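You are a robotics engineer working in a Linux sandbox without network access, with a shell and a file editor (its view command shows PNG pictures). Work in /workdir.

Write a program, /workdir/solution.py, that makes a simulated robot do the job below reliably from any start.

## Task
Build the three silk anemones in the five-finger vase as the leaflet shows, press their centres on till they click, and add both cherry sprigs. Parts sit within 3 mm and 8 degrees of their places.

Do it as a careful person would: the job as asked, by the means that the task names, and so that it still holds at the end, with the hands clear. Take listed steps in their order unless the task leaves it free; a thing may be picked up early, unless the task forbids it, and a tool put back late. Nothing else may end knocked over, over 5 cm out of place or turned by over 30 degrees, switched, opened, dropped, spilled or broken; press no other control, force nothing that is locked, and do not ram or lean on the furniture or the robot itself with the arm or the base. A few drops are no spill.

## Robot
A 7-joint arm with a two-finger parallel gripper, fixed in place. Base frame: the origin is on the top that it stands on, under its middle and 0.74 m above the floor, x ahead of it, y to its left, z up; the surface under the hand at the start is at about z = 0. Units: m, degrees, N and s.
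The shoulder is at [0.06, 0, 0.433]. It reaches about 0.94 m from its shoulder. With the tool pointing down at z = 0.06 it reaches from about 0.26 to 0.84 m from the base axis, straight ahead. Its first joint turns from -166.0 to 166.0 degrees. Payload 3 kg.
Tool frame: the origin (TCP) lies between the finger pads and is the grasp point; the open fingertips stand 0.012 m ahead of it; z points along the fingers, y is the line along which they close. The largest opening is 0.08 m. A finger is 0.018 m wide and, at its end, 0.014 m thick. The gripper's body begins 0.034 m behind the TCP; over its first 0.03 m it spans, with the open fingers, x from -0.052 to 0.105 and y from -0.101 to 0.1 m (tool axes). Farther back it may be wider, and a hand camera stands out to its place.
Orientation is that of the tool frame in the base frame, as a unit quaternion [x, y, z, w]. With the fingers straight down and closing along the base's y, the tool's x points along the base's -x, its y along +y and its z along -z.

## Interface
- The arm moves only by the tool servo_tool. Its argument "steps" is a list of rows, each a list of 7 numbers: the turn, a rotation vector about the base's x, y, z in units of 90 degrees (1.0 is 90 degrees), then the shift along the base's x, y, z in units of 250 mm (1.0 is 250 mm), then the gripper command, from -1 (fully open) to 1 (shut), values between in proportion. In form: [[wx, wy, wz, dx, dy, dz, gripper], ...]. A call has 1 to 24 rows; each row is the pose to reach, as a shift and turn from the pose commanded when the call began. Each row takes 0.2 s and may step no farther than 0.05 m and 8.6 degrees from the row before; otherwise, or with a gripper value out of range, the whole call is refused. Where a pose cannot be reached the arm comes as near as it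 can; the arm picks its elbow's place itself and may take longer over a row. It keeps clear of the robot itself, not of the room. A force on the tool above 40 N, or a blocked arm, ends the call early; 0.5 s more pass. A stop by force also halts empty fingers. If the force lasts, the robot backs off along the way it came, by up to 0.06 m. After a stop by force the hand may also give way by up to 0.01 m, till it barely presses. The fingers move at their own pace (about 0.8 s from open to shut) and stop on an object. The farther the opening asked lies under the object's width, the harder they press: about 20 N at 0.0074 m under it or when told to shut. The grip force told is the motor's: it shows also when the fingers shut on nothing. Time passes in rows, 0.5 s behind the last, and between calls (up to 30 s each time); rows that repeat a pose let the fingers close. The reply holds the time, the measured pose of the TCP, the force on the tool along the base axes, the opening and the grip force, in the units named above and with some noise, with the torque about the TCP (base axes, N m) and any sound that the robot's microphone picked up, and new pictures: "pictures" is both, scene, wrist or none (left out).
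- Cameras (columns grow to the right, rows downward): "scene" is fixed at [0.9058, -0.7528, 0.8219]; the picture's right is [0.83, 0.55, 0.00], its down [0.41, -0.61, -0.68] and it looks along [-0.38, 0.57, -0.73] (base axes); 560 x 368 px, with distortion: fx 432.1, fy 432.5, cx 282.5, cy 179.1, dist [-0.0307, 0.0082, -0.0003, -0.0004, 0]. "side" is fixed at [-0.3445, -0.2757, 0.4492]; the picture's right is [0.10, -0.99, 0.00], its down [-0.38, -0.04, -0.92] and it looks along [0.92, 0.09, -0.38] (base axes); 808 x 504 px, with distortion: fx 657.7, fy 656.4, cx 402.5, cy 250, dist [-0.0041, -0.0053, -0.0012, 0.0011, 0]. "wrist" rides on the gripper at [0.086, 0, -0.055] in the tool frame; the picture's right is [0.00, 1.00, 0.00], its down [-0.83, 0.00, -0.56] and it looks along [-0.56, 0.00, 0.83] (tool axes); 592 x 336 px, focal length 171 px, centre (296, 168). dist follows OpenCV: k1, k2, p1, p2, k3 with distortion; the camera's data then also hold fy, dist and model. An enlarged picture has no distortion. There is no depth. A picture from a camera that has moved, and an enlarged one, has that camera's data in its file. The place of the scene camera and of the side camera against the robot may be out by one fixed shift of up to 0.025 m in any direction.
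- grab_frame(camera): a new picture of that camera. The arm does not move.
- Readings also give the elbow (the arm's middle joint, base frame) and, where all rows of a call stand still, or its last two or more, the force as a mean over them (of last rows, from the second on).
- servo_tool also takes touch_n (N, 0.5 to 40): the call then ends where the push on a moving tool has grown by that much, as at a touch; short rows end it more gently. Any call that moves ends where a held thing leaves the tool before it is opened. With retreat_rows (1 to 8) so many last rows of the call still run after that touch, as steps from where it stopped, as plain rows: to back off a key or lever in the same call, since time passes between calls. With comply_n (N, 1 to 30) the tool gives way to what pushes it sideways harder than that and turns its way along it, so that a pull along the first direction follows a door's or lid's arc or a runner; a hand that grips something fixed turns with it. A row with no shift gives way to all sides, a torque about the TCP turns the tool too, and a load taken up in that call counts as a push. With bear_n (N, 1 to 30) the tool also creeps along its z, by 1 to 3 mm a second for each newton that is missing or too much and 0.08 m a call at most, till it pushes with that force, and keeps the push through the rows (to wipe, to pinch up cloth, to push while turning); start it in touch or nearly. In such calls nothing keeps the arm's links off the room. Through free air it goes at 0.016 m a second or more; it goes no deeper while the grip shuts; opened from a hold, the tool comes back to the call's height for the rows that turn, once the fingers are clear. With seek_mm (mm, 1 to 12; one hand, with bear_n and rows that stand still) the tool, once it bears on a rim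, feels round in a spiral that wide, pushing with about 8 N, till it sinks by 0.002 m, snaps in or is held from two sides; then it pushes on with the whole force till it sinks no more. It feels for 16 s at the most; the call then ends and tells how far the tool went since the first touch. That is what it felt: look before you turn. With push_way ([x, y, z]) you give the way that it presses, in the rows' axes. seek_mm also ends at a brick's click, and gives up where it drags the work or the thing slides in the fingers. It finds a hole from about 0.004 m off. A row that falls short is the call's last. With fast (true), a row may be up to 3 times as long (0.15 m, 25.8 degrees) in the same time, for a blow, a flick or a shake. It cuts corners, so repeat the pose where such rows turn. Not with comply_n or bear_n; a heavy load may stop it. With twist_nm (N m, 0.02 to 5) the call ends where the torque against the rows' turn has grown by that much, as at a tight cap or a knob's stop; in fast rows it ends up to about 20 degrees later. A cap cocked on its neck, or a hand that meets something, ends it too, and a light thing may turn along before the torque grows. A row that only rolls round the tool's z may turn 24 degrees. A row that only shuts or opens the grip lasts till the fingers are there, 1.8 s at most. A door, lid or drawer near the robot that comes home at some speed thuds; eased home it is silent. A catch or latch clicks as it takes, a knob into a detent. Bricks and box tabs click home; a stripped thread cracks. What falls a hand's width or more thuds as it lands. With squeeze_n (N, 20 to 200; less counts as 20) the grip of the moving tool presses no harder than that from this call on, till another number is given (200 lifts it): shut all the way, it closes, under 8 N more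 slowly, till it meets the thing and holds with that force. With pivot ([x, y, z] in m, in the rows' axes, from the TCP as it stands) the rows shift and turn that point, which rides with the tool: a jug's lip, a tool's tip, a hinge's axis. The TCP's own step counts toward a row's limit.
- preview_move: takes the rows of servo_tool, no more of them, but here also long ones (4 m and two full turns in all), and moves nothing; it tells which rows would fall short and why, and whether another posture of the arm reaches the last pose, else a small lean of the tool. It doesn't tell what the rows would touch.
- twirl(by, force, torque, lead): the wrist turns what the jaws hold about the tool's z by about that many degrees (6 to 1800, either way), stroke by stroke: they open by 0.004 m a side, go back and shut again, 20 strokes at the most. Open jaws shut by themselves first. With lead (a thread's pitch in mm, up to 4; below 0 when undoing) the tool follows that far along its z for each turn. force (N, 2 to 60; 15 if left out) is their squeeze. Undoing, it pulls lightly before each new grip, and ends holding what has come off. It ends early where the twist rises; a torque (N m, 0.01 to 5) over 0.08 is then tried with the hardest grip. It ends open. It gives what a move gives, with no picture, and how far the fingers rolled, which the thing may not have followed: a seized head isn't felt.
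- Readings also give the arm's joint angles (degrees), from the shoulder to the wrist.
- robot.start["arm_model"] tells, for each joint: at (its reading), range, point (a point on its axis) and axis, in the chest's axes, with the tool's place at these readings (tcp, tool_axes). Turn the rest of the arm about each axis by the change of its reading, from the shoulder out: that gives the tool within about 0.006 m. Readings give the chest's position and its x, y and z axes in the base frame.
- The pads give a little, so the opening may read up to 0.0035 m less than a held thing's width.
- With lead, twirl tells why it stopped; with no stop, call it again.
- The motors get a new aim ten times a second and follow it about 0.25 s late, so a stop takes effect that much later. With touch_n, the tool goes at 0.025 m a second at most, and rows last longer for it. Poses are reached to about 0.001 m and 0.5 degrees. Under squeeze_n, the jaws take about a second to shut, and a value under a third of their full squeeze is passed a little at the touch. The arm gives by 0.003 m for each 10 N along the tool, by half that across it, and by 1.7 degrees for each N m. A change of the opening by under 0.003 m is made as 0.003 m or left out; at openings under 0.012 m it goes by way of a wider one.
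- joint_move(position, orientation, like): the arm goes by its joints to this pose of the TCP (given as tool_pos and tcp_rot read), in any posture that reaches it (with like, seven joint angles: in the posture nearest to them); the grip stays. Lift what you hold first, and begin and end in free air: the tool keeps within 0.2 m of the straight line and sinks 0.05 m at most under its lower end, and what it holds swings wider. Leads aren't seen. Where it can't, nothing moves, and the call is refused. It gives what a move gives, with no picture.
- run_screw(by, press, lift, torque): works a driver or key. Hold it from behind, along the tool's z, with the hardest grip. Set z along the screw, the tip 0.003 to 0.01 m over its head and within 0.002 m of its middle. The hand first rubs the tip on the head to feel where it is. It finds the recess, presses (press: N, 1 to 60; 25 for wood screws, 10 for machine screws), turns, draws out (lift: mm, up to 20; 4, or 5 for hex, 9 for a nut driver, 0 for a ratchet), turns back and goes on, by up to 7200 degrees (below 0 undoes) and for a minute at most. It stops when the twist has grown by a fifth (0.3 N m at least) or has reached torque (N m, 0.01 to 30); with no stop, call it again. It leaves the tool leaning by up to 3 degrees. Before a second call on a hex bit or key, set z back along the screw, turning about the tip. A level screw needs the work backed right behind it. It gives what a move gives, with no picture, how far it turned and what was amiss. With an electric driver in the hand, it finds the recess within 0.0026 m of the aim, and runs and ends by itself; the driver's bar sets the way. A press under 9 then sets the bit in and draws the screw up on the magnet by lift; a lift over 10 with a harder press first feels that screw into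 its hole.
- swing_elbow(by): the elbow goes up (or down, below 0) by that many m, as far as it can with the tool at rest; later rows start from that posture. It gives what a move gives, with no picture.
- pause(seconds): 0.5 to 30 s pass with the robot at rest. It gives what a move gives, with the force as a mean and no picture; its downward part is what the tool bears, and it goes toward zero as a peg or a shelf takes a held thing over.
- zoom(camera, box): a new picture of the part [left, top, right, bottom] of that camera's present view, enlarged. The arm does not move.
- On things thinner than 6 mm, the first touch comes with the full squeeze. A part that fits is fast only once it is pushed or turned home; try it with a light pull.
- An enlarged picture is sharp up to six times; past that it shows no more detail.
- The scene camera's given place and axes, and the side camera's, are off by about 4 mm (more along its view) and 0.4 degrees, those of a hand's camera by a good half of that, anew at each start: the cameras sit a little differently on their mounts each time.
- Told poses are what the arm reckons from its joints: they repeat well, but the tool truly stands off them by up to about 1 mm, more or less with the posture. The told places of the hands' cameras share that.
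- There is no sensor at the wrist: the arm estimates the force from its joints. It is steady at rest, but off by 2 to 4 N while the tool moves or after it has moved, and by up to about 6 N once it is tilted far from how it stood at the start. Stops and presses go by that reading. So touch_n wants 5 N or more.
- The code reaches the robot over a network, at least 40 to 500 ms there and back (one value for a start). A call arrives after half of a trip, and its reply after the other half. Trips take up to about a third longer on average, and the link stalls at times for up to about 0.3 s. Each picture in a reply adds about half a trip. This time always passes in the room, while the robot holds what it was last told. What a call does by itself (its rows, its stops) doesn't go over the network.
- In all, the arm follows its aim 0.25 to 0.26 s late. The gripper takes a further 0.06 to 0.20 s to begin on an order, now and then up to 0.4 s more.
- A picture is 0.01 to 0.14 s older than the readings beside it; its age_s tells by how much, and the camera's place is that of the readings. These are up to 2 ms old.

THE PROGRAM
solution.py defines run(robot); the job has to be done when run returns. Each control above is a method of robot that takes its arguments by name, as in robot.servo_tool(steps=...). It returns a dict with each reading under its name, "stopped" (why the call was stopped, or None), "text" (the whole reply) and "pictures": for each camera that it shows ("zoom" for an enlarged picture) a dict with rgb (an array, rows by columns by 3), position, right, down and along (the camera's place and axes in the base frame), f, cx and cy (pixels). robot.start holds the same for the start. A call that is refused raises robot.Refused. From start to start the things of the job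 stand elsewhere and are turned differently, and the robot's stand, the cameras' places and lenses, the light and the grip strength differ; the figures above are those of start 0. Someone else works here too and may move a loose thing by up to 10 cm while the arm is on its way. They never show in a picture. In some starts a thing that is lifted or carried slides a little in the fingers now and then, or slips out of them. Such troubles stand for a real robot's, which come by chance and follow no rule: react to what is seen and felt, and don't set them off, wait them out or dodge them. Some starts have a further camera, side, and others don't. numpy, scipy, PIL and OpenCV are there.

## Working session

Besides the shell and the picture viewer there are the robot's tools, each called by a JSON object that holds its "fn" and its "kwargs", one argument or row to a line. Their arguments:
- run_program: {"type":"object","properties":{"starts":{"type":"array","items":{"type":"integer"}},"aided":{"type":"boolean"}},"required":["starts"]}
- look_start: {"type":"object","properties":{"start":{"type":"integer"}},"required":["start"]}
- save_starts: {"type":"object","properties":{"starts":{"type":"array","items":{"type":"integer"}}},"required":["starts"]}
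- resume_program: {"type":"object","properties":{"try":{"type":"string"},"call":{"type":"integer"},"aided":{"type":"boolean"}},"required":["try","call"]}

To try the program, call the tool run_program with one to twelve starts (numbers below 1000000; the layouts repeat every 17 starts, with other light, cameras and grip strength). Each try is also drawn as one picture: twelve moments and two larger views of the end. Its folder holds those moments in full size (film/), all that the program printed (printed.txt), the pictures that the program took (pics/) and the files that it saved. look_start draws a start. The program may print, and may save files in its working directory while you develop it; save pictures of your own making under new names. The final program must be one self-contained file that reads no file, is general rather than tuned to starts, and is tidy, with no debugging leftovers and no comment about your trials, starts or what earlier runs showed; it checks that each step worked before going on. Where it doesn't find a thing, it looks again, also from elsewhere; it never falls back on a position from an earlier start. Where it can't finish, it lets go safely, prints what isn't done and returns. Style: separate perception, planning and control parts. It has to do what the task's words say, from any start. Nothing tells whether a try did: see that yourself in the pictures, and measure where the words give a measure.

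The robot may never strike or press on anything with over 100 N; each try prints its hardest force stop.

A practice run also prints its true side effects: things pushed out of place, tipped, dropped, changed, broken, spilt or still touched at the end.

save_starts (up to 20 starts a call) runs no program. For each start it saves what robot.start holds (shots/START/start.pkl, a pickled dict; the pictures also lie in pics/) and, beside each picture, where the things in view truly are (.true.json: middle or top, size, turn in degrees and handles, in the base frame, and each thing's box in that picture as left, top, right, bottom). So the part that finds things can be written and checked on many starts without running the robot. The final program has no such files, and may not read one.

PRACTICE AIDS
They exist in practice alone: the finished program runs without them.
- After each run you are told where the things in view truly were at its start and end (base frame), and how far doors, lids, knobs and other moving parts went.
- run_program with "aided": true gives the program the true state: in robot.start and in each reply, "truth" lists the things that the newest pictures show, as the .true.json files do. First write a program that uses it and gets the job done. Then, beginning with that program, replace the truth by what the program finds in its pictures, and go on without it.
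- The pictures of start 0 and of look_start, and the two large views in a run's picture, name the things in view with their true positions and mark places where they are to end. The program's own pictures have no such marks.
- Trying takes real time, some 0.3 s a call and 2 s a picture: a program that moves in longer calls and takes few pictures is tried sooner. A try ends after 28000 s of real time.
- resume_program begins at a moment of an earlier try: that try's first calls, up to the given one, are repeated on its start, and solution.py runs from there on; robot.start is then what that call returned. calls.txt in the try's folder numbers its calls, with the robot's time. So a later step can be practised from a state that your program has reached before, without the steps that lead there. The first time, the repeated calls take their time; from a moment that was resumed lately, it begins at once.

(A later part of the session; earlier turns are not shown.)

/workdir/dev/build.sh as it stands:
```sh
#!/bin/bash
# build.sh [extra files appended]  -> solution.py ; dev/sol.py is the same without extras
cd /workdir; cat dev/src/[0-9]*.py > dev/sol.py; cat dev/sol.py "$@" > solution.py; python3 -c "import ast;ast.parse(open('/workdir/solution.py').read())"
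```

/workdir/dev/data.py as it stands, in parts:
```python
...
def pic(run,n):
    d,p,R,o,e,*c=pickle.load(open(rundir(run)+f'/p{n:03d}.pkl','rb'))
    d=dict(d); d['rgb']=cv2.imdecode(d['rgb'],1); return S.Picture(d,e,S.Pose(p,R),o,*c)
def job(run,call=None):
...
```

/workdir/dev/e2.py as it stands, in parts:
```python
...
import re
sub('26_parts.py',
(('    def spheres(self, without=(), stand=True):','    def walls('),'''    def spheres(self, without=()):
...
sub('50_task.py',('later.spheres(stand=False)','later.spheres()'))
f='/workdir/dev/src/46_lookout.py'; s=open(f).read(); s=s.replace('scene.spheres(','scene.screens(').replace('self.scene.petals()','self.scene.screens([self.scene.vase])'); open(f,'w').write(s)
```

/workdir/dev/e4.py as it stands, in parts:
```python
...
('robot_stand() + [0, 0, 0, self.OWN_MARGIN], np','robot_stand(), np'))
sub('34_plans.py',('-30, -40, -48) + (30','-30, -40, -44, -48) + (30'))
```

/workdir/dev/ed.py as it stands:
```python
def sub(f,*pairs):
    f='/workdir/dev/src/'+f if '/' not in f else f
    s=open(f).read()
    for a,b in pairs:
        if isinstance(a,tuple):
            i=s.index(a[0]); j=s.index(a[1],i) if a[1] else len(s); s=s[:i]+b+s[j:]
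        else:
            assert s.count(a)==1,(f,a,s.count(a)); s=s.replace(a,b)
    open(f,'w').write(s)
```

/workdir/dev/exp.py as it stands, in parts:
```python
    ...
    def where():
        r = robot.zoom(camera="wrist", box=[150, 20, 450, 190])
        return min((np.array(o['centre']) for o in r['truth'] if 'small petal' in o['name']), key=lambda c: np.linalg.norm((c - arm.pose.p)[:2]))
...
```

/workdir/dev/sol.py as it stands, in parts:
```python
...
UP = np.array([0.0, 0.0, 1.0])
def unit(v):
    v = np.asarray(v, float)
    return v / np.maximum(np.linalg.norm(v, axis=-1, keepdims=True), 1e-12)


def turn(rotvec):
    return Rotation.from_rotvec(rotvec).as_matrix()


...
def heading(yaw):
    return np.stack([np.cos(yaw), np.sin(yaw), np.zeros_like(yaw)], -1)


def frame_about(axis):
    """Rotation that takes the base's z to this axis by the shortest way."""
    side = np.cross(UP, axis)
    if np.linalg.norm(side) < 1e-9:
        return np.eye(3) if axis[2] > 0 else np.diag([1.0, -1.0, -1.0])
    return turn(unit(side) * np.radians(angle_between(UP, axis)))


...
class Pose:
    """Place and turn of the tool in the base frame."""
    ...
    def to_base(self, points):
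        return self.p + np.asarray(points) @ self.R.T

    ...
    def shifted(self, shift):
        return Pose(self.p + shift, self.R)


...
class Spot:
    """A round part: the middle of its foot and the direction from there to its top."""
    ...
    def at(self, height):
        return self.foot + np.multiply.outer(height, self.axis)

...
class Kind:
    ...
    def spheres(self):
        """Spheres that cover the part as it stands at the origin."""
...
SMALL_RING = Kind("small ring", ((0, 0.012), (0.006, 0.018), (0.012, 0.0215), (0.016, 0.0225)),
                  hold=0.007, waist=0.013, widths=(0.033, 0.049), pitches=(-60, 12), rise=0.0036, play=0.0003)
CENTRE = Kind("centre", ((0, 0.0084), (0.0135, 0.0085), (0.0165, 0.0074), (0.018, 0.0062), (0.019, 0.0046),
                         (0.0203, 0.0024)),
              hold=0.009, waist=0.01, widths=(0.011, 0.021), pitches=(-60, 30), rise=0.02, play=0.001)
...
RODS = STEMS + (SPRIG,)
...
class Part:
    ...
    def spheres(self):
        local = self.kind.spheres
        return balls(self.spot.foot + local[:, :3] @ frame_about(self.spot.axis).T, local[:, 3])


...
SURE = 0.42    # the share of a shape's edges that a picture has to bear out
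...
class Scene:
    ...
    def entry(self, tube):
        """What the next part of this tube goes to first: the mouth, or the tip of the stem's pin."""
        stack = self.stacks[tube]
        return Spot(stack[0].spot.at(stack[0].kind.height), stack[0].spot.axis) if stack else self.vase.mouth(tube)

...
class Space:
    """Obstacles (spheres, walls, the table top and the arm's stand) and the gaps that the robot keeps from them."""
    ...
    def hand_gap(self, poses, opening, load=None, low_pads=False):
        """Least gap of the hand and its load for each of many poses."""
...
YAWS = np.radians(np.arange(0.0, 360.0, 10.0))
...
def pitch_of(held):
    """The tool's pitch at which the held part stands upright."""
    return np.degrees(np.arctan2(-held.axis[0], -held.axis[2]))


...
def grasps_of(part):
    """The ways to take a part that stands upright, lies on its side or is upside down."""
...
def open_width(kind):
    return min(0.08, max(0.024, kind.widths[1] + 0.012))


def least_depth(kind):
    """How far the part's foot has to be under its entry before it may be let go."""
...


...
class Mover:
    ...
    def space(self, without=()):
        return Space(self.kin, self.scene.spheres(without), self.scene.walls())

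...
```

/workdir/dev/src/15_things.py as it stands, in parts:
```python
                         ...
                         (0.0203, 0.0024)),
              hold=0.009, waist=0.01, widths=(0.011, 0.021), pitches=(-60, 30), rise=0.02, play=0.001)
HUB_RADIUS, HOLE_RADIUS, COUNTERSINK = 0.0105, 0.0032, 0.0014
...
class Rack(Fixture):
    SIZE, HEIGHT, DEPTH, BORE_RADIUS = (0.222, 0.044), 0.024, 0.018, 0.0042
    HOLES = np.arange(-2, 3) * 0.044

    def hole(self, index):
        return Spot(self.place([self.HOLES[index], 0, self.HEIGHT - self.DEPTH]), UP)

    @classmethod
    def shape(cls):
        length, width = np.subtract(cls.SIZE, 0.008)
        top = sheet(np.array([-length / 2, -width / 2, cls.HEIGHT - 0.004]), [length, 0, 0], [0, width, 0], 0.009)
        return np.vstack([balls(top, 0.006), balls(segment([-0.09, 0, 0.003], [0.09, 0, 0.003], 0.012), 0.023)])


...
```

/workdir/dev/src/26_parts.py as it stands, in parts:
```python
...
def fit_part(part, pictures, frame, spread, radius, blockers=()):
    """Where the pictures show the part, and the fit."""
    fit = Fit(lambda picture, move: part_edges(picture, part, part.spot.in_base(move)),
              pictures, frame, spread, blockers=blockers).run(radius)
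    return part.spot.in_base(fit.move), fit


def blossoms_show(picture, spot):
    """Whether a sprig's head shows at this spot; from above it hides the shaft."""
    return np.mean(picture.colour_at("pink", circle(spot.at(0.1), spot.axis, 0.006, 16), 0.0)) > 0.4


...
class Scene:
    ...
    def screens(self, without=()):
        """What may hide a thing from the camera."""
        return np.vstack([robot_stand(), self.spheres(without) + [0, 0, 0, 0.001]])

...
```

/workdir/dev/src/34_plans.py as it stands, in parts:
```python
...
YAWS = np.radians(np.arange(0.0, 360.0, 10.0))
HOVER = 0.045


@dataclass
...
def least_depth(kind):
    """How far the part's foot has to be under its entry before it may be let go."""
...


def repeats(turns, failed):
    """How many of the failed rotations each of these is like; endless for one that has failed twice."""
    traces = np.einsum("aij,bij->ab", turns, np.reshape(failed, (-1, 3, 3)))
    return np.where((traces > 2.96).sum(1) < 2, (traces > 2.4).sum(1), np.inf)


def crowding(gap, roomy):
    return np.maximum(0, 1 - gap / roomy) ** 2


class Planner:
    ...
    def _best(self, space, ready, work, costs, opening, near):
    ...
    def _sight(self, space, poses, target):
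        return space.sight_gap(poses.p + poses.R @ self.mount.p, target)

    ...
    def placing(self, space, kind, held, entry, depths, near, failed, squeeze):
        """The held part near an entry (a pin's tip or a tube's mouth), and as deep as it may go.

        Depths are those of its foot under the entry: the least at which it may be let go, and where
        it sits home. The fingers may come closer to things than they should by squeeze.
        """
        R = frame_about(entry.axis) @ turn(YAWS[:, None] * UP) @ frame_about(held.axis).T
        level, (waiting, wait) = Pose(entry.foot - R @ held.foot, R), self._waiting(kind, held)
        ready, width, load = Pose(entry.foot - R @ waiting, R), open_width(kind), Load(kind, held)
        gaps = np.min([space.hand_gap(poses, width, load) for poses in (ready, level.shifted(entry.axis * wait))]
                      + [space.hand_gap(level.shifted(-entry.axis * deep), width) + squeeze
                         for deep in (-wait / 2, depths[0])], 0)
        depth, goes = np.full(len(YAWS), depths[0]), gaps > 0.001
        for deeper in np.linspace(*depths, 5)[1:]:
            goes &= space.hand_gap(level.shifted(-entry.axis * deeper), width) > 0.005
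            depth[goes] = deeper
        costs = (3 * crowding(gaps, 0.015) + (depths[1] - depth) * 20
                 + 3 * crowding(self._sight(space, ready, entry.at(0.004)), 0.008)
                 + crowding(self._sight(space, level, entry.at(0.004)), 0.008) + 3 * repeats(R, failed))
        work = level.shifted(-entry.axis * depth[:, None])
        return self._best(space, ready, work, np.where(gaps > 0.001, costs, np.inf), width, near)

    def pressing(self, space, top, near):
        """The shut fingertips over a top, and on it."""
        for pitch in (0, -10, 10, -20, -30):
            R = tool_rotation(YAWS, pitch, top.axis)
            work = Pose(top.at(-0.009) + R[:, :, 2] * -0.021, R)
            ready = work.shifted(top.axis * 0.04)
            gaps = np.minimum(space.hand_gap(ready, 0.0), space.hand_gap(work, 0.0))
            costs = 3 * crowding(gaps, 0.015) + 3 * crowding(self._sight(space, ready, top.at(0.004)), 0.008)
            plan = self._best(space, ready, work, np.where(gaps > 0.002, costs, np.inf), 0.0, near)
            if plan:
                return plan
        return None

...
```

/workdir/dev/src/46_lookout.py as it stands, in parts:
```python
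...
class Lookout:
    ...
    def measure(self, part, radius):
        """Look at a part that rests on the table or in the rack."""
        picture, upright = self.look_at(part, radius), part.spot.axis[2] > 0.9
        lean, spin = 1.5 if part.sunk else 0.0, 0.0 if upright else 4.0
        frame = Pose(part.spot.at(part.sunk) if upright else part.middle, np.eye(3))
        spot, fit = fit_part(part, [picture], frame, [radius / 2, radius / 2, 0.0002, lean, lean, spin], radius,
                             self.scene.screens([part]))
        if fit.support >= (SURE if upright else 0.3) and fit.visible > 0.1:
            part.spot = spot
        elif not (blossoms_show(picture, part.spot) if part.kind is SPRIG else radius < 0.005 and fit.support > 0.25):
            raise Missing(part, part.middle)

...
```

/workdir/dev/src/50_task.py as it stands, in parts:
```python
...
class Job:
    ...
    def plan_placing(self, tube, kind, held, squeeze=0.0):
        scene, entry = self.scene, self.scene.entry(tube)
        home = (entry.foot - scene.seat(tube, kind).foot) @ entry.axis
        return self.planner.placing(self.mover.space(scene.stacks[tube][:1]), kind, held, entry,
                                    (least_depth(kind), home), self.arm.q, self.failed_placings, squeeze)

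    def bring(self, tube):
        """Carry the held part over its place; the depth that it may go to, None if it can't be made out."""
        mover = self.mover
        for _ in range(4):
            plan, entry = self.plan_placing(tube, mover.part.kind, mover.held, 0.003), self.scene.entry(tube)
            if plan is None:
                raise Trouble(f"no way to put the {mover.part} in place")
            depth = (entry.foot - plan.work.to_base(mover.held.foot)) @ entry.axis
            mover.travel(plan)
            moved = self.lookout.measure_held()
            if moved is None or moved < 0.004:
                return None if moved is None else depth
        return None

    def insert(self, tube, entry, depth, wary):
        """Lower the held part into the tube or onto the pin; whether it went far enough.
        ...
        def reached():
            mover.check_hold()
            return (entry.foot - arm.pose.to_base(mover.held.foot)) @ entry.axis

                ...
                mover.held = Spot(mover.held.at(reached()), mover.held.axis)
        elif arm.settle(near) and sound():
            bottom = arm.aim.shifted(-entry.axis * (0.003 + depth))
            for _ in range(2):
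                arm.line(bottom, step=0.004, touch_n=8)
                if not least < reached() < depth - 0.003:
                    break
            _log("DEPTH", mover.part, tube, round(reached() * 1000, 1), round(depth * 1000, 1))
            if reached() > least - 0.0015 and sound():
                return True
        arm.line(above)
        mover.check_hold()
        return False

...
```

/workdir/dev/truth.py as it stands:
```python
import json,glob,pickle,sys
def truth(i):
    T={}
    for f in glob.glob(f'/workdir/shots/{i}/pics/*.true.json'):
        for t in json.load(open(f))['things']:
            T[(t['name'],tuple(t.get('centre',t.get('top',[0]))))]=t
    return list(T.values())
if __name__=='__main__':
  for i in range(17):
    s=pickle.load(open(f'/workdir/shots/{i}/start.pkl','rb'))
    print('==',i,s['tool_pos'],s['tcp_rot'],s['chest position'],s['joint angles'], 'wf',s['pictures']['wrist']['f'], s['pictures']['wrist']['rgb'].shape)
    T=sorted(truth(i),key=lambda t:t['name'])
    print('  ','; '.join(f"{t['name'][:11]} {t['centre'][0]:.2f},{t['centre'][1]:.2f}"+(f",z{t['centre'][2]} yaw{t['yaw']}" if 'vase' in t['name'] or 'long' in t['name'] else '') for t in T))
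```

```bash
cd /workdir/dev; cat > t1.py <<'E'
from data import *
j=job('047_start92'); s=j.scene
for kind,n in ((S.SMALL_RING,3),(S.CENTRE,4)):
  st=[x[:] for x in s.stacks]; s.stacks=[x[:n] if i%2==0 else [] for i,x in enumerate(st)]
  for t in (0,2):
    e=s.entry(t); print([((p.spot.foot-e.foot)@e.axis*1e3).round(2) for p in s.stacks[t]])
    sp=S.Space(j.mover.kin,np.vstack([p.spheres() for p in s.stacks[t][1:]]),[])
    for g in S.grasps_of(S.Part(kind,'',S.Spot(np.zeros(3),S.UP)))[:4]:
      R=S.frame_about(e.axis)@S.turn(S.YAWS[:, None]*S.UP)@S.frame_about(g.held.axis).T
      lv=S.Pose(e.foot-R@g.held.foot,R).shifted(-e.axis*S.least_depth(kind))
      gp=sp.hand_gap(lv,S.open_width(kind))*1e3
      pl=j.plan_placing(t,kind,g.held)
      print(kind.name,round(S.pitch_of(g.held)),gp.min().round(2),gp.max().round(2),pl and pl.cost)
  s.stacks=st
E
python3 t1.py; grep -n "def plan_placing" -A6 src/50_task.py; grep -n "placings\[pitch\] = " src/50_task.py
```

```text
[np.float64(-118.0), np.float64(-26.3), np.float64(-15.9)]
small ring 0 1.72 1.72 7.2278112585586936
small ring -10 2.2 2.2 5.634411930876937
small ring 10 2.2 2.2 6.14206557122399
small ring -20 2.05 2.05 4.994644378940677
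[np.float64(-154.0), np.float64(-26.3), np.float64(-15.9)]
small ring 0 1.72 1.72 5.00316532067737
small ring -10 2.2 2.2 4.855054531633782
small ring 10 2.2 2.2 4.93813835038542
small ring -20 2.05 2.05 4.888624373151818
[np.float64(-118.0), np.float64(-26.3), np.float64(-15.9), np.float64(-12.0)]
centre 0 0.7 0.7 None
centre -10 0.75 1.2 7.679208140346624
centre 10 0.75 1.2 8.281229091552403
centre -20 0.77 1.31 6.915373362977588
[np.float64(-154.0), np.float64(-26.3), np.float64(-15.9), np.float64(-12.0)]
centre 0 0.7 0.7 None
centre -10 0.75 1.2 6.8949580172472285
centre 10 0.75 1.2 6.87961121407632
centre -20 0.77 1.31 6.733813111961557
149:    def plan_placing(self, tube, kind, held, squeeze=0.0):
150-        scene, entry = self.scene, self.scene.entry(tube)
151-        home = (entry.foot - scene.seat(tube, kind).foot) @ entry.axis
152-        return self.planner.placing(self.mover.space(scene.stacks[tube][:1]), kind, held, entry,
153-                                    (least_depth(kind), home), self.arm.q, self.failed_placings, squeeze)
154-
155-    def bring(self, tube):
58:                placings[pitch] = self.plan_placing(step.tube, step.kind, grasp.held)
```

```bash
cd /workdir/dev; python3 - <<'E'
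import sys; sys.path.insert(0,'.')
from ed import sub
sub('34_plans.py',("    return 0.012 if kind in RODS else {CENTRE: 0.0038, SMALL_RING: 0.0033}.get(kind, 0.006)","    return 0.011 if kind in RODS else 0.0025 if kind in (SMALL_RING, CENTRE) else 0.005"),
(("        gaps = np.min([space.hand_gap(poses, width, load) for poses in (ready, level.shifted(entry.axis * wait))]","    def pressing"),
'''
        def gaps_at(deep, opening):
            return space.hand_gap(level.shifted(-entry.axis * deep), opening)
        gaps = np.min([space.hand_gap(poses, width, load) for poses in (ready, level.shifted(entry.axis * wait))]
                      + [gaps_at(deep, width) + squeeze for deep in (-wait / 2, depths[0])], 0)
        depth, goes = np.full(len(YAWS), -1.0), gaps > 0.001
        for deep, opening, room in ([(deep, np.mean(kind.widths), 0.0006) for deep in depths[0] + FINE_DEPTHS]
                                    + [(deep, width, 0.005) for deep in np.linspace(*depths, 5)[1:]]):
            goes &= gaps_at(deep, opening) > room
            depth[goes] = deep
        costs = (3 * crowding(gaps, 0.015) + (depths[1] - depth) * 20
                 + 3 * crowding(self._sight(space, ready, entry.at(0.004)), 0.008)
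                 + crowding(self._sight(space, level, entry.at(0.004)), 0.008) + 3 * repeats(R, failed))
        work = level.shifted(-entry.axis * depth[:, None])
        return self._best(space, ready, work, np.where(depth > 0, costs, np.inf), width, near)

'''),
("HOVER = 0.045\n","HOVER = 0.045\nFINE_DEPTHS = np.linspace(0.0, 0.0013, 4)\n"),
("it sits home. The fingers may come closer to things than they should by squeeze.","it sits home. The opened fingers may come closer to things than they should by squeeze."))
sub('50_task.py',("reached() > least - 0.0015","reached() > least - 0.0005"),("mover.held, 0.003), self.scene.entry(tube)","mover.held, 0.002), self.scene.entry(tube)"))
E
./build.sh; cat > t1.py <<'E'
from data import *
j=job('047_start92'); s=j.scene
for kind,n in ((S.SMALL_RING,3),(S.CENTRE,4),(S.LARGE_RING,2),(S.CALYX,1)):
  st=[x[:] for x in s.stacks]; s.stacks=[x[:n] if i%2==0 else [] for i,x in enumerate(st)]
  for t in (0,2):
    e=s.entry(t); o=[]
    for g in S.grasps_of(S.Part(kind,'',S.Spot(np.zeros(3),S.UP))):
      pl=j.plan_placing(t,kind,g.held)
      o.append(f"{round(S.pitch_of(g.held))}:{pl and round(pl.cost,1)}/{pl and round((e.foot-pl.work.to_base(g.held.foot))@e.axis*1e3,1)}")
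    print(kind.name,t,*o)
  s.stacks=st
E
python3 t1.py
```

```text
small ring 0 0:7.0/3.8 -10:5.4/3.8 10:5.9/3.8 -20:4.8/3.8 20:5.4/3.8 -30:4.7/3.8 -40:4.7/3.8 -44:4.7/3.8 -48:4.6/3.8
small ring 2 0:4.8/3.8 -10:4.6/3.8 10:4.7/3.8 -20:4.7/3.8 20:5.0/3.8 -30:4.6/3.8 -40:4.8/3.8 -44:4.7/3.8 -48:4.6/3.8
centre 0 0:8.9/3.8 -10:7.3/3.8 10:7.8/3.8 -20:6.5/3.8 20:7.1/3.8 -30:6.3/3.8 -40:6.4/3.8 -44:6.4/3.8 -48:6.4/3.8
centre 2 0:6.5/3.8 -10:6.5/3.8 10:6.5/3.8 -20:6.3/3.8 20:6.7/3.8 -30:6.3/3.8 -40:6.3/3.8 -44:6.4/3.8 -48:6.4/3.8
large ring 0 0:2.4/15.9 -10:0.8/15.9 10:1.4/15.9 -20:0.2/15.9 20:0.9/15.9 -30:0.2/15.9 -40:0.2/15.9 -44:0.2/15.9 -48:0.2/15.9
large ring 2 0:0.2/15.9 -10:0.1/15.9 10:0.3/15.9 -20:0.2/15.9 20:0.5/15.9 -30:0.2/15.9 -40:0.2/15.9 -44:0.2/15.9 -48:0.2/15.9
calyx 0 0:2.5/26.3 -10:1.0/26.3 10:1.4/26.3 -20:0.2/26.3 20:0.9/26.3 -30:0.2/26.3 -40:0.2/26.3 -44:0.2/26.3 -48:0.2/26.3
calyx 2 0:0.1/26.3 -10:0.1/26.3 10:0.2/26.3 -20:0.2/26.3 20:0.5/26.3 -30:0.2/26.3 -40:0.2/26.3 -44:0.2/26.3 -48:0.2/26.3
```

```bash
cd /workdir/dev; python3 - <<'E'
import sys; sys.path.insert(0,'.')
from ed import sub
sub('34_plans.py',("np.mean(kind.widths), 0.0006)","np.mean(kind.widths), 0.001)"))
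sub('15_things.py',("hold=0.009, waist=0.01,","hold=0.0094, waist=0.01,"))
E
./build.sh; python3 t1.py | head -4; awk -v a=20 -v b=100 -F'[][]' '$2>=a && $2<=b' ../runs/047_start96/log.txt | cut -c1-200
```

```text
small ring 0 0:7.0/3.4 -10:5.4/3.4 10:5.9/3.4 -20:4.8/3.4 20:5.4/3.4 -30:4.7/3.8 -40:4.7/3.4 -44:4.7/3.8 -48:4.6/3.8
small ring 2 0:4.8/3.4 -10:4.6/3.4 10:4.7/3.4 -20:4.7/3.4 20:5.0/3.4 -30:4.6/3.8 -40:4.8/3.4 -44:4.7/3.8 -48:4.6/3.8
centre 0 0:8.7/3.8 -10:7.2/3.8 10:7.7/3.8 -20:6.4/3.8 20:7.0/3.8 -30:6.2/3.8 -40:6.2/3.8 -44:6.2/3.8 -48:6.3/3.8
centre 2 0:6.3/3.8 -10:6.3/3.8 10:6.3/3.8 -20:6.2/3.8 20:6.6/3.8 -30:6.2/3.8 -40:6.2/3.8 -44:6.3/3.8 -48:6.3/3.8
[23]   fit fit_vase<locate_vase [7, 8, 9, 10] sup 0.87 vis 4.15 [-0.66 -1.8   0.  ] [0.   0.   0.63] [0.86 0.89 0.84 0.88] [-1.67 -0.91  5.61] [-0.04  0.22 -0.43]
[25] survey -> blue large ring [523. -95.]; blue small ring [ 627. -188.]; centre [347. -87.]; white small ring [ 517. -404.]; calyx [ 207. -257.]; white large ring [ 643. -283.]; centre [ 149. -270.]
[25] do_step 2 long stem green cpu 10
[25] pick long stem [ 287.26 -191.83    6.  ] pitch 10 cost 0.19 q [ -40.   -5.   -1.  168.   -0.   27. -180.]
[28]   fit fit_part<measure [12] sup 0.86 vis 1.33 [-2.24  1.26 -0.05] [0.65 0.32 0.  ]
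[31]   fit fit_part<measure [13] sup 0.81 vis 1.33 [-0.72  0.27 -0.07] [0.36 0.6  0.  ]
[37]    ~ stopped in row 6: the held thing left the tool; the commanded pose is now the measured one F [-0.7 -0.3 -2. ]
[38] !! check_hold Missing the long stem isn't where it should be
[38] find !! green long stem [ 0.28 -0.19  0.05]
[40] find -> True
[40] pick long stem [ 287.26 -191.83    6.  ] pitch 10 cost 0.19 q [ -40.   -5.   -1.  168.   -0.   27. -180.]
[43]   fit fit_part<measure [15] sup 0.25 vis 1.33 [-2.35  1.24  0.01] [ 0.12 -0.67  0.  ]
[43] !! pick Missing the long stem isn't where it should be
[43] find !! green long stem [ 0.29 -0.19  0.08]
[45] find -> True
[45] pick long stem [ 287.26 -191.83    6.  ] pitch -10 cost 0.39 q [-49.  -5.  10. 168.  -2.  27.  -8.]
[49]   fit fit_part<measure [17] sup 0.28 vis 1.35 [-1.07  0.53  0.  ] [0.59 0.36 0.  ]
[49] !! pick Missing the long stem isn't where it should be
[49] find !! green long stem [ 0.29 -0.19  0.08]
[52] find -> True
[52] pick long stem [ 287.26 -191.83    6.  ] pitch 10 cost 0.53 q [ -40.   -6.   -1.  169.   19.   24. -148.]
[55]   fit fit_part<measure [19] sup 0.25 vis 1.35 [-1.57  1.59  0.01] [-0.04  0.28  0.  ]
[55] !! pick Missing the long stem isn't where it should be
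[55] find !! green long stem [ 0.29 -0.19  0.08]
[57] find -> True
[57] pick long stem [ 287.26 -191.83    6.  ] pitch -10 cost 0.73 q [-48.  -6.   8. 169.  17.  26.  24.]
[61]   fit fit_part<measure [21] sup 0.27 vis 1.33 [-1.43  0.04  0.  ] [-0.18 -0.01  0.  ]
[61] !! pick Missing the long stem isn't where it should be
[61] find !! green long stem [ 0.29 -0.19  0.08]
[64] find -> True
[64] pick long stem [ 287.26 -191.83    6.  ] pitch -10 cost 0.77 q [-47.  -6.   8. 170. -21.  22. -40.]
[67]   fit fit_part<measure [23] sup 0.22 vis 1.33 [-1.4   0.57 -0.  ] [ 0.15 -0.36  0.  ]
[67] !! pick Missing the long stem isn't where it should be
[67] find !! green long stem [ 0.29 -0.19  0.08]
[69] find -> True
[69] pick long stem [ 287.26 -191.83    6.  ] pitch 20 cost 0.50 q [ -40.   -3.    4.  164.  -24.   36. -204.]
[72]   fit fit_part<measure [25] sup 0.46 vis 0.88 [-5.23 -3.86 -0.02] [2.22 0.16 0.  ]
[75]   fit fit_part<measure [26] sup 0.78 vis 0.79 [-0.94  3.07 -0.07] [ 1.75 -0.32  0.  ]
[78] pick -> w 4.8 held [ 49.    -0.27 135.72] [-0.34  0.   -0.94]
[82]   fit fit_part<fit_held_rod [27] sup 0.87 vis 0.98 [-0.12  0.39 -0.  ] [0.28 1.45 0.  ]
[82] !! slid 4.3 w 4.8 held [ 52.31  -0.54 134.43] [-0.36  0.01 -0.93]
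[85]   fit fit_part<fit_held_rod [28] sup 0.88 vis 0.98 [-0.15 -0.12  0.06] [ 0.07 -0.12  0.  ]
[85] measure_held -> 0.6 w 4.8 held [ 51.86  -0.81 134.6 ] [-0.36  0.01 -0.93]
[86]   fit fit_mouth<measure_entry [29] sup 0.90 vis 1.00 [0.14 0.54 0.07] [0. 0. 0.]
[90] SHOWN 1.0 0.0
[91] DEPTH long stem 2 27.9 28.3
[92] SHOWN 1.0 0.0
[95]   fit fit_part<sits_home [32] sup 0.76 vis 1.35 [ 0.12 -0.1  -1.39] [-0.77 -0.73  0.  ]
[95] do_step 0 short stem green cpu 38
[95] pick short stem [ 199.26 -191.92    6.  ] pitch 30 cost 0.67 q [ -24.    4.  -25.  165.  -12.   40. -188.]
[99]   fit fit_part<measure [33] sup 0.79 vis 1.33 [-3.83  2.3  -0.05] [1.09 1.15 0.  ]
```

```bash
cd /workdir/dev; cat src/24_fit.py; cat f.py
```

```text
# ======================================================================================
# Perception: fitting known shapes to the edges in close pictures
# ======================================================================================

SURE = 0.42    # the share of a shape's edges that a picture has to bear out


@dataclass
class Edge:
    """Points on one edge of a thing, in the base frame, with their outward normals in a picture."""
    points: np.ndarray
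    normals: np.ndarray
    colour: str = None       # what lies inside it
    darker: bool = False     # whether the inside has to be darker than the outside
    weight: float = 1.0      # the share it has in the fit
    rough: bool = False      # only good for finding the thing, not for measuring it
    beads: bool = False      # a string of beads of the colour, not a step in colour

    def only(self, keep):
        return replace(self, points=self.points[keep], normals=self.normals[keep],
                       weight=self.weight * np.mean(keep) if len(keep) else 0.0)


def loop_edge(picture, points, **traits):
    uv = picture.project(points)
    normals = unit((np.roll(uv, -1, 0) - np.roll(uv, 1, 0))[:, ::-1] * [1, -1])
    return Edge(points, normals * np.sign(np.sum(normals * (uv - uv.mean(0)))), **traits)


def circle_edge(picture, spot, height, radius, count=40, **traits):
    return loop_edge(picture, circle(spot.at(height), spot.axis, radius, count), **traits)


def outline_edge(picture, spot, outline, count=56, **traits):
    """The silhouette of a convex round shape."""
    points = np.vstack([circle(spot.at(height), spot.axis, radius, 60) for height, radius in outline])
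    uv = picture.project(points)
    hull = cv2.convexHull(uv.astype(np.float32), returnPoints=False)[:, 0]
    hull = np.append(hull, hull[0])
    run = np.append(0, np.cumsum(np.linalg.norm(np.diff(uv[hull], axis=0), axis=1)))
    even = np.linspace(0, run[-1], count, endpoint=False)
    return loop_edge(picture, np.stack([np.interp(even, run, points[hull, i]) for i in range(3)], 1), **traits)


def covered(picture, points, spot, outline, grow=0.0004):
    """Which points appear inside the silhouette of a convex round shape."""
    shape = np.vstack([circle(spot.at(height), spot.axis, radius + grow, 24) for height, radius in outline])
    hull = cv2.convexHull(picture.project(shape).astype(np.float32))
    return np.array([cv2.pointPolygonTest(hull, (float(u), float(v)), False) > 0
                     for u, v in picture.project(points)], bool)


def seen_through(picture, points, spot, height, radius):
    """Which points are seen through a round opening above them."""
    way = picture.eye - points
    middle = spot.at(height)
    crossing = points + way * ((middle - points) @ spot.axis / (way @ spot.axis))[:, None]
    return np.linalg.norm(crossing - middle, axis=1) < radius


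def hidden_by(spheres, eye, points):
    """Which points lie behind any of the spheres."""
    if not len(spheres) or not len(points):
        return np.zeros(len(points), bool)
    way, rel = points - eye, spheres[:, :3] - eye
    length = np.linalg.norm(way, axis=1)[:, None]
    along = way @ rel.T / length
    return np.any((np.sum(rel * rel, 1) - along ** 2 < spheres[:, 3] ** 2) & (along < length) & (along > 0), 1)


def contrast(picture, image, uv, normals, span, darker):
    """Strength, 0 to 1, of the step in colour across each place."""
    inner, outer = picture.sample(image, uv - span * normals), picture.sample(image, uv + span * normals)
    step = (outer - inner) / (inner + outer + 16).mean(-1, keepdims=True) * 2
    size = np.maximum(step.mean(-1), 0) if darker else np.sqrt(np.mean(step * step, -1))
    return size * size / (size * size + 0.012)


def bead_share(picture, edge, uv, blur=0.0):
    """How much of the beads' colour shows round each place."""
    blur = max(blur, 0.0005 * picture.scale(edge.points[0]))
    return picture.sample(cv2.GaussianBlur(picture.colour(edge.colour), (0, 0), blur), uv) * 3


def best_shift(picture, edges, radius):
    """The shift in pixels, within a radius, at which the edges match the picture best."""
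    step = max(radius / 14, 0.8)
    shifts = np.mgrid[-14:15, -14:15].reshape(2, -1).T * step
    shifts = shifts[np.linalg.norm(shifts, axis=1) <= radius]
    image = cv2.GaussianBlur(picture.smooth, (0, 0), 0.45 * step)
    score = -0.06 * np.sum(shifts ** 2, 1) / radius ** 2 * sum(edge.weight for edge in edges)
    for edge in edges:
        uv = picture.project(edge.points) + shifts[:, None]
        span = (3.0 if edge.rough else 1.1) * step + 0.5
        strength = contrast(picture, image, uv, edge.normals, span, edge.darker)
        if edge.beads:
            strength = np.minimum(bead_share(picture, edge, uv, 0.45 * step), 1)
        elif edge.colour:
            inner, outer = (picture.sample(picture.colour(edge.colour), uv + side * (span + 1) * edge.normals)
                            for side in (-1, 1))
            strength *= (0.2 + 0.8 * inner) * (1 - 0.5 * outer)
        score += edge.weight * (strength * picture.inside(uv)).mean(1)
    return shifts[score.argmax()]


def nearest_steps(picture, edge, radius):
    """Where the edge lies in the picture, looking along each normal, and how strong it is there."""
    uv = picture.project(edge.points)
    offsets = np.arange(-radius - 1.5, radius + 1.6, 0.5)
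    across = uv[:, None] + offsets[:, None] * edge.normals[:, None]
    profile = picture.sample(picture.smooth, across)
    step = profile[:, 4:] - profile[:, :-4]
    size = np.maximum(step.mean(-1), 0) if edge.darker else np.linalg.norm(step, axis=-1)
    if edge.beads:
        size = bead_share(picture, edge, across[:, 2:-2])
    offsets = offsets[2:-2]
    best = 1 + (size * np.exp(-0.5 * (offsets / radius) ** 2))[:, 1:-1].argmax(1)
    before, peak, after = (size[np.arange(len(uv)), best + i] for i in (-1, 0, 1))
    nudge = 0.5 * (before - after) / np.minimum(before - 2 * peak + after, -1e-6)
    found = uv + (offsets[best] + 0.5 * np.clip(nudge, -1.5, 1.5))[:, None] * edge.normals
    if edge.beads:
        return found, np.minimum(peak, 1) * (np.abs(nudge) < 1.5)
    strength = contrast(picture, picture.smooth, found, edge.normals, 1.5, edge.darker) * (np.abs(nudge) < 1.5)
    if edge.colour:
        strength *= 0.15 + 0.85 * picture.sample(picture.colour(edge.colour), found - 2.5 * edge.normals)
    return found, strength


class Fit:
    """Moves a shape, within what is known of it beforehand, till its edges lie on the pictures'.

    edges_of(picture, move) gives the edges of the shape after the rigid move (a Pose). The shape
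    may shift along and turn about the axes of `frame` by about `spread` (three lengths, three
    angles in degrees); with camera_spread the hand camera's mounting error is fitted as well.
    """

    def __init__(self, edges_of, pictures, frame, spread, camera_spread=np.zeros(6), blockers=()):
        self.edges_of, self.pictures, self.frame, self.blockers = edges_of, pictures, frame, blockers
        self.spread = np.concatenate([spread, camera_spread]) * np.tile(np.repeat([1, np.pi / 180], 3), 2)
        self.first_error = pictures[0].error
        self.x = np.zeros(12)
        self.support = self.visible = 0.0
        self.supports = [0.0] * len(pictures)

    @property
    def score(self):
        """For telling rival fits apart."""
        return self.support * min(self.visible, 1.0)

    @property
    def move(self):
        return self._move(self.x)

    @property
    def camera_error(self):
        return self.first_error + (self.x * self.spread)[6:]

    def _move(self, x):
        shift, spin = (x * self.spread)[:6].reshape(2, 3) @ self.frame.R.T
        R = turn(spin)
        return Pose(self.frame.p + shift - R @ self.frame.p, R)

    def _edges(self, picture):
        whole = self.edges_of(picture, self.move)
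        edges = [edge.only(picture.inside(picture.project(edge.points), 3) & ~picture.behind_hand(edge.points)
                           & ~hidden_by(self.blockers, picture.eye, edge.points)) for edge in whole]
        return [edge for edge in edges if len(edge.points) > 2]

    def _solve(self, matches, tolerance):
        """Matches: picture, points, places found, normals, weights. Returns the misses in pixels."""
        unmoved = [self.move.to_tool(match[1]) for match in matches]
        weights = np.concatenate([match[4] for match in matches])

        def misses(x):
            move = self._move(x)
            if self.spread[6:].any():
                for picture in self.pictures:
                    picture.correct(self.first_error + (x * self.spread)[6:])
            return np.concatenate([np.sum((picture.project(move.to_base(points)) - found) * normals, 1)
                                   for points, (picture, _, found, normals, _) in zip(unmoved, matches)])
        miss = misses(self.x)
        slope = np.stack([(misses(self.x + 1e-3 * nudge) - miss) / 1e-3 if spread else 0 * miss
                          for nudge, spread in zip(np.eye(12), self.spread)], 1)
        change = np.zeros(12)
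        for _ in range(6):
            trust = weights * 24 / (1 + ((miss + slope @ change) / tolerance) ** 2) / tolerance ** 2
            change = -np.linalg.solve(slope.T @ (trust[:, None] * slope) + np.eye(12), slope.T @ (trust * miss) + self.x)
        self.x = self.x + change
        return misses(self.x)

    def search(self, radius):
        """Coarse step: shift the edges as a whole, by up to this many metres."""
        matches = []
        for picture in self.pictures:
            edges = self._edges(picture)
            if edges:
                points = np.vstack([edge.points for edge in edges])
                pixels = max(radius * picture.scale(points.mean(0)), 3.0)
                found = picture.project(points) + best_shift(picture, edges, pixels)
                matches += [(picture, points, found, np.broadcast_to(way, found.shape),
                             np.full(len(points), (pixels / 14 + 1) ** -2 * pixels ** 2 / len(points)))
                            for way in np.eye(2)]
        if matches:
            self._solve(matches, pixels)
        return self

    def refine(self, radii=(4.0, 2.5, 2.0)):
        """Fine steps: draw each edge point to the nearest step in colour."""
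        for radius in radii:
            matches, whole = [], dict.fromkeys(self.pictures, 1e-9)
            for picture in self.pictures:
                for edge in self._edges(picture):
                    if not edge.rough:
                        found, strength = nearest_steps(picture, edge, radius)
                        matches.append((picture, edge.points, found, edge.normals,
                                        strength * edge.weight / len(found)))
                        whole[picture] += edge.weight
            if not matches:
                self.support = self.visible = 0.0
                break
            borne = np.concatenate([match[4] for match in matches]) * (np.abs(self._solve(matches, radius / 3)) < 1.3)
            self.support, self.visible = borne.sum() / sum(whole.values()), np.mean(list(whole.values()))
            self.supports = [borne[[match[0] is picture for match in matches for _ in match[4]]].sum() / whole[picture]
                             for picture in self.pictures]
        return self

    def run(self, radius):
        return self.search(radius).search(radius / 4).refine()


def mouth_edges(picture, mouth, empty=True):
    edges = [circle_edge(picture, mouth, 0.0, Vase.RIM_RADIUS, 32, weight=0.4)]
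    if empty:
        bore = circle_edge(picture, mouth, -Vase.FUNNEL_DEPTH, Vase.BORE_RADIUS, 24, darker=True, weight=0.6)
        edges.append(bore.only(seen_through(picture, bore.points, mouth, 0.0, Vase.FUNNEL_RADIUS)))
    return edges


def fit_vase(vase, pictures, radius, camera_spread=np.zeros(6), filled=(), blockers=()):
    """The vase as the pictures show it, and the fit."""
    def edges_of(picture, move):
        return [edge for tube in range(5)
                for edge in mouth_edges(picture, vase.mouth(tube).in_base(move), tube not in filled)]
    spread = [radius, radius, 0, 0, 0, 300 * radius]
    fit = Fit(edges_of, pictures, Pose(vase.middle, np.eye(3)), spread, camera_spread, blockers).run(radius)
    fit.refine()
    return Vase(fit.move.to_base(vase.middle), vase.yaw + rotvec_of(fit.move.R)[2]), fit
"""f.py cols scale run:n,n,n ... : montage of overlays (or plain pictures with p prefix)"""
from data import *
import os
ims=[]
for a in sys.argv[3:]:
    r,ns=a.split(':'); r='%03d_start%s'%(int(r.split('_')[0]),r.split('_')[1])
    for n in ns.split(','):
        f=f'/workdir/runs/{r}/f{int(n.strip("p")):03d}.png'
        if n[0]=='p' or not os.path.exists(f):
            im=pic(r,int(n.strip('p'))).rgb.copy()
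        else: im=cv2.imread(f)[:,:,::-1].copy()
        if not os.environ.get('W'): im=im[:,96:496].copy()
        cv2.putText(im,a.split(':')[0]+':'+n,(4,22),0,0.7,(255,255,0),2); ims.append(im)
mont(ims,int(sys.argv[1]),float(sys.argv[2]))
```

```bash
cd /workdir/dev; W=1 python3 f.py 2 1 47_96:12,15,17,25
```

```text
(no output)
```

View /workdir/dev/m.png

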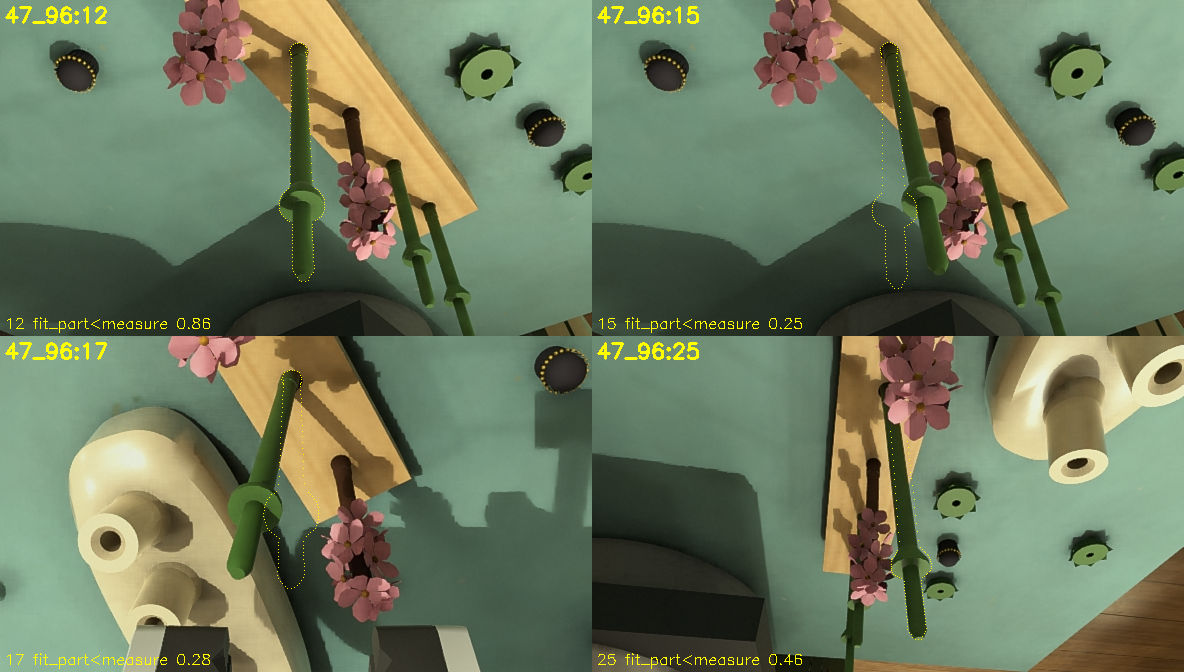

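```bash
cd /workdir/dev; python3 - <<'E'
import sys; sys.path.insert(0,'.')
from ed import sub
sub('26_parts.py',("def blossoms_show(",'''def fit_resting(part, picture, radius, blockers):
    """Fit a part on the table or in the rack; a rod that has dropped back into its hole may lean there."""
    upright = part.spot.axis[2] > 0.9
    lean, spin = 1.5 if part.sunk else 0.0, 0.0 if upright else 4.0
    frame = Pose(part.spot.at(part.sunk) if upright else part.middle, np.eye(3))

    def fit_at(spot):
        return fit_part(replace(part, spot=spot), [picture], frame, [radius / 2, radius / 2, 0.0002, lean, lean, spin],
                        radius, blockers)
    first = fit_at(part.spot)
    if not part.sunk or first[1].support > 0.6:
        return first
    axes = unit(UP + heading(YAWS[::4]) * np.tan(np.radians(Rack.LEAN)))
    best = max((fit_at(Spot(frame.p - axis * part.sunk, axis)) for axis in axes), key=lambda found: found[1].score)
    return best if best[1].score > first[1].score + 0.15 else first


def blossoms_show('''))
sub('15_things.py',("    SIZE, HEIGHT, DEPTH, BORE_RADIUS = (0.222, 0.044), 0.024, 0.018, 0.0042\n","    SIZE, HEIGHT, DEPTH, BORE_RADIUS = (0.222, 0.044), 0.024, 0.018, 0.0042\n    LEAN = 4.2      # degrees; as far as a rod can tip in its hole\n"))
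sub('46_lookout.py',(("        lean, spin = 1.5 if part.sunk","        if fit.support >= (SURE"),"        spot, fit = fit_resting(part, picture, radius, self.scene.screens([part]))\n"))
E
./build.sh; cat > t1.py <<'E'
from data import *
import time
j=job('047_start96',25); s=j.scene
p=[p for p in s.loose if p.kind is S.LONG_STEM][0]
for n in (12,15,17,19,21,23,25):
    t=time.time(); sp,f=S.fit_resting(p,pic('047_start96',n),0.012,s.screens([p])); print(n,round(f.support,2),(sp.at(0.154)*1e3).round(1),sp.axis.round(3),round(time.time()-t,2))
E
python3 t1.py; grep -n "fit_part<\|measure" dbg.py | head
```

```text
12 0.86 [ 285.8 -192.1  159.9] [ 0.006 -0.011  1.   ] 0.1
15 0.8 [ 280.1 -202.4  159.4] [-0.033 -0.084  0.996] 0.67
17 0.75 [ 279.9 -201.3  159.5] [-0.044 -0.067  0.997] 0.68
19 0.83 [ 280.  -201.9  159.3] [-0.04  -0.087  0.995] 0.67
21 0.77 [ 280.  -201.   159.5] [-0.038 -0.067  0.997] 0.67
23 0.86 [ 279.8 -201.7  159.4] [-0.046 -0.075  0.996] 0.68
25 0.84 [ 279.7 -202.1  159.4] [-0.038 -0.079  0.996] 0.66
63:_wrap('measure_held', None, lambda j, r: '!! held not seen' if r is None else ('!! slid ' if r > 0.004 else '') + f"{r*1e3:.1f} w {j.arm.opening*1e3:.1f} held {j.mover.held.foot*1e3} {j.mover.held.axis}")
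66:for _n in ('measure_entry', 'still_holds', 'sees_home', 'insert', 'release', 'locate_vase', 'reach'): _wrap(_n, None, lambda j, r, n=_n: not r and f"!! {n} false")
```

```bash
cd /workdir/dev; sed -i 's/LEAN = 4.2 /LEAN = 4.8 /' src/15_things.py; cat dbg.py; cat rep.py; ./build.sh dev/dbg.py
```

```text
# ---------------- development hooks ----------------
import pickle as _pk, time as _t, traceback as _tb, re as _re, sys as _sys
np.set_printoptions(precision=2, suppress=True, linewidth=200)
_N = {'pic': 0, 'call': -1, 'job': None}
_LOG = open('log.txt', 'w')
def _log(*a): print(f"[{_N['call']}]", *a, file=_LOG, flush=True)
_zoom0 = Arm._zoom
def _zoom1(self, *a):
    p = _zoom0(self, *a); _N['pic'] += 1; _N['call'] += 1; p.n = _N['pic']
    d = dict(p.data); d['rgb'] = cv2.imencode('.png', np.asarray(d['rgb']))[1]
    _pk.dump((d, p.tool.p, p.tool.R, p.opening, p.error, p.cast), open(f"p{p.n:03d}.pkl", 'wb'))
    return p
Arm._zoom = _zoom1
_read0 = Arm._read
def _read1(self, r):
    _read0(self, r); _N['call'] += 1; _N['truth'] = r.get('truth') or _N.get('truth')
    t = r['text']
    t = _re.sub('the force on the tool changed by as much.*', 'TOUCH', t)
    rest = [l for l in t.split('\n') if not _re.match(r'(stops so far|joints allow|mean force|clock|tool_pos|tcp_rot|contact_force|moment|grip_width|gripper_force|joint angles|elbow|chest)', l) and l.strip()]
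    if rest and _N['call'] > 0: _log('   ~', ' | '.join(rest)[:260], 'F', self.force)
Arm._read = _read1
_run0 = Fit.run
def _run1(self, radius):
    _run0(self, radius)
    who = _sys._getframe(1).f_code.co_name + '<' + _sys._getframe(2).f_code.co_name
    x = self.x * self.spread
    _log('  fit', who, [getattr(p, 'n', 0) for p in self.pictures], 'sup %.2f vis %.2f' % (self.support, self.visible), x[:3] * 1e3, np.degrees(x[3:6]), *([np.round(self.supports, 2)] if len(self.pictures) > 1 else []), *((x[6:9] * 1e3, np.degrees(x[9:])) if self.spread[6:].any() else ()))
    for p in self.pictures:
        im = p.rgb.copy()
        for e in self._edges(p):
            for u, v in p.project(e.points): cv2.circle(im, (int(u), int(v)), 0, (255, 0, 255) if e.rough else (255, 255, 0), -1)
        cv2.putText(im, f"{getattr(p, 'n', 0)} {who} {self.support:.2f}", (4, 328), 0, 0.5, (255, 255, 0), 1)
        cv2.imwrite(f"f{getattr(p, 'n', 0):03d}.png", im[:, :, ::-1])
    return self
Fit.run = _run1
def _wrap(name, before=None, after=None):
    cls = next((c for c in (Job, Lookout, Mover) if hasattr(c, name)), None)
    f = getattr(cls, name)
    def g(self, *a, **k):
        if before: _log(name, before(self, *a, **k))
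        try: r = f(self, *a, **k)
        except Trouble as e:
            if not getattr(e, 'seen', 0): _log('!!', name, type(e).__name__, e); e.seen = 1
            raise
        out = after and after(self, r)
        if out: _log(*((out,) if out.startswith('!!') else (name, '->', out)))
        return r
    setattr(cls, name, g)
def _state(self, step):
    _pk.dump(_dump(self), open(f"state{_N['call']:04d}.pkl", 'wb'))
    return f"{step.tube} {step.kind.name} {step.colour} cpu {_t.process_time():.0f}"
def _dump(j):
    s = j.scene
    P = lambda p: (p.kind.name, p.colour, p.spot.foot, p.spot.axis, p.sunk)
    return dict(table=vars(s.table), **{k: getattr(s, k) and (getattr(s, k).middle, getattr(s, k).yaw) for k in ('vase', 'rack', 'leaflet')},
                loose=[P(p) for p in s.loose], stacks=[[P(p) for p in st] for st in s.stacks], err=j.arm.camera_error, q=j.arm.q, cast=j.arm.cast)
_wrap('do_step', _state, lambda j, r: r and f"!! GAVE UP {r}")
_loose = lambda j, r: '; '.join(f"{p} {(p.spot.foot[:2]*1e3).round()}" + ('' if p.spot.axis[2] > 0.9 else f" ax {p.spot.axis.round(1)}") for p in j.scene.loose)
_wrap('survey', None, lambda j, r: _loose(j, r) + f" vase {j.scene.vase}")
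_wrap('pick', lambda j, p, held, plan, *a: f"{p} {p.spot.foot*1e3} pitch {pitch_of(held):.0f} cost {plan.cost:.2f} q {np.degrees(plan.q).round()}", lambda j, r: j.mover.held and f"w {j.arm.opening*1e3:.1f} held {j.mover.held.foot*1e3} {j.mover.held.axis}")
_wrap('measure_held', None, lambda j, r: '!! held not seen' if r is None else ('!! slid ' if r > 0.004 else '') + f"{r*1e3:.1f} w {j.arm.opening*1e3:.1f} held {j.mover.held.foot*1e3} {j.mover.held.axis}")
_wrap('set_down', lambda j: f"!! {j.mover.part}")
for _n in ('place', 'press', 'travel', 'take', 'check_hold', 'bring', 'shift', 'overview'): _wrap(_n)
for _n in ('measure_entry', 'still_holds', 'sees_home', 'insert', 'release', 'locate_vase', 'reach'): _wrap(_n, None, lambda j, r, n=_n: not r and f"!! {n} false")
_wrap('find', lambda j, k, c, near=None: f"!! {c} {k.name} {near}", lambda j, r: f"{r}"); _wrap('look_again', lambda j, **k: '!!', _loose)
_wrap('examine', lambda j, k, c, place: place * 1e3)
_runjob = run
class _Proxy:
    def __init__(s, r): s.r = r
    def __getattr__(s, n):
        f = getattr(s.r, n)
        if n in ('start', 'Refused'): return f
        def g(**k):
            try: out = f(**k)
            except s.r.Refused as e:
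                _log('REFUSED', n, str(e)[:60], np.round(k.get('like', 0))); raise
            if n in ('grab_frame', 'preview_move'): _N['call'] += 1
            if n == 'joint_move':
                d = np.array(out['joint angles']) - k['like']
                if np.abs(d[[1, 3, 5]]).max() > 8 or np.abs(d).max() > 30: _log('   posture off', np.round(k['like']), np.round(d))
            return out
        return g
def run(robot):
    try: _runjob(_Proxy(robot))
    except Exception: _log(_tb.format_exc()[-1500:]); print('EXC', _tb.format_exc()[-60:])
"""rep.py run... : short report of events in the runs' logs"""
import sys,glob,re
for r in sys.argv[1:]:
  for d in sorted(glob.glob(f'/workdir/runs/{int(r):03d}_*' if r.isdigit() else f'/workdir/runs/{r}')):
    L=open(d+'/log.txt').read().split('\n'); step=''; out=[]; low=[]; last=None
    for l in L:
        m=re.match(r'\[(\d+)\] (.*)',l)
        if not m: continue
        n,t=m.groups(); t=t.strip()
        if t.startswith('do_step '): step=t[8:].split(' cpu')[0]; continue
        bad='!!' in t or t.startswith(('FALLEN','Traceback','posture off')) or ('heard' in t and 'snap' not in t) or (t.startswith('~') and 'TOUCH' not in t and 'snap' not in t)
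        if t.startswith('DEPTH'):
            v=[float(x) for x in re.findall(r'-?\d+\.\d+',t)]; bad=v[1]-v[0]>2.5
        if t.startswith('PRESS'): bad=not t.startswith(('PRESS 12','PRESS 16'))
        m=re.match(r'fit (\S+) (\[.*?\]) sup (\S+)',t)
        if m and float(m[3])<0.45 and not re.search('fit_held|fit_fallen',m[1]): low.append(f"{m[1].replace('fit_','').replace('measure','m').replace('part<','')}{m[2]}{m[3]}")
        if bad:
            t=re.sub(r' +',' ',t.replace('!! ','').replace('; the commanded pose is now the measured one',''))[:90]
            if step!=last: out.append(f"\n  {step}:"); last=step
            out.append(f" [{n}] {t};")
    print(d.split('/')[-1], '' if 'Traceback' not in '\n'.join(L) else L[-3][:120], ''.join(out))
    if low: print('  low:',' '.join(low))
```

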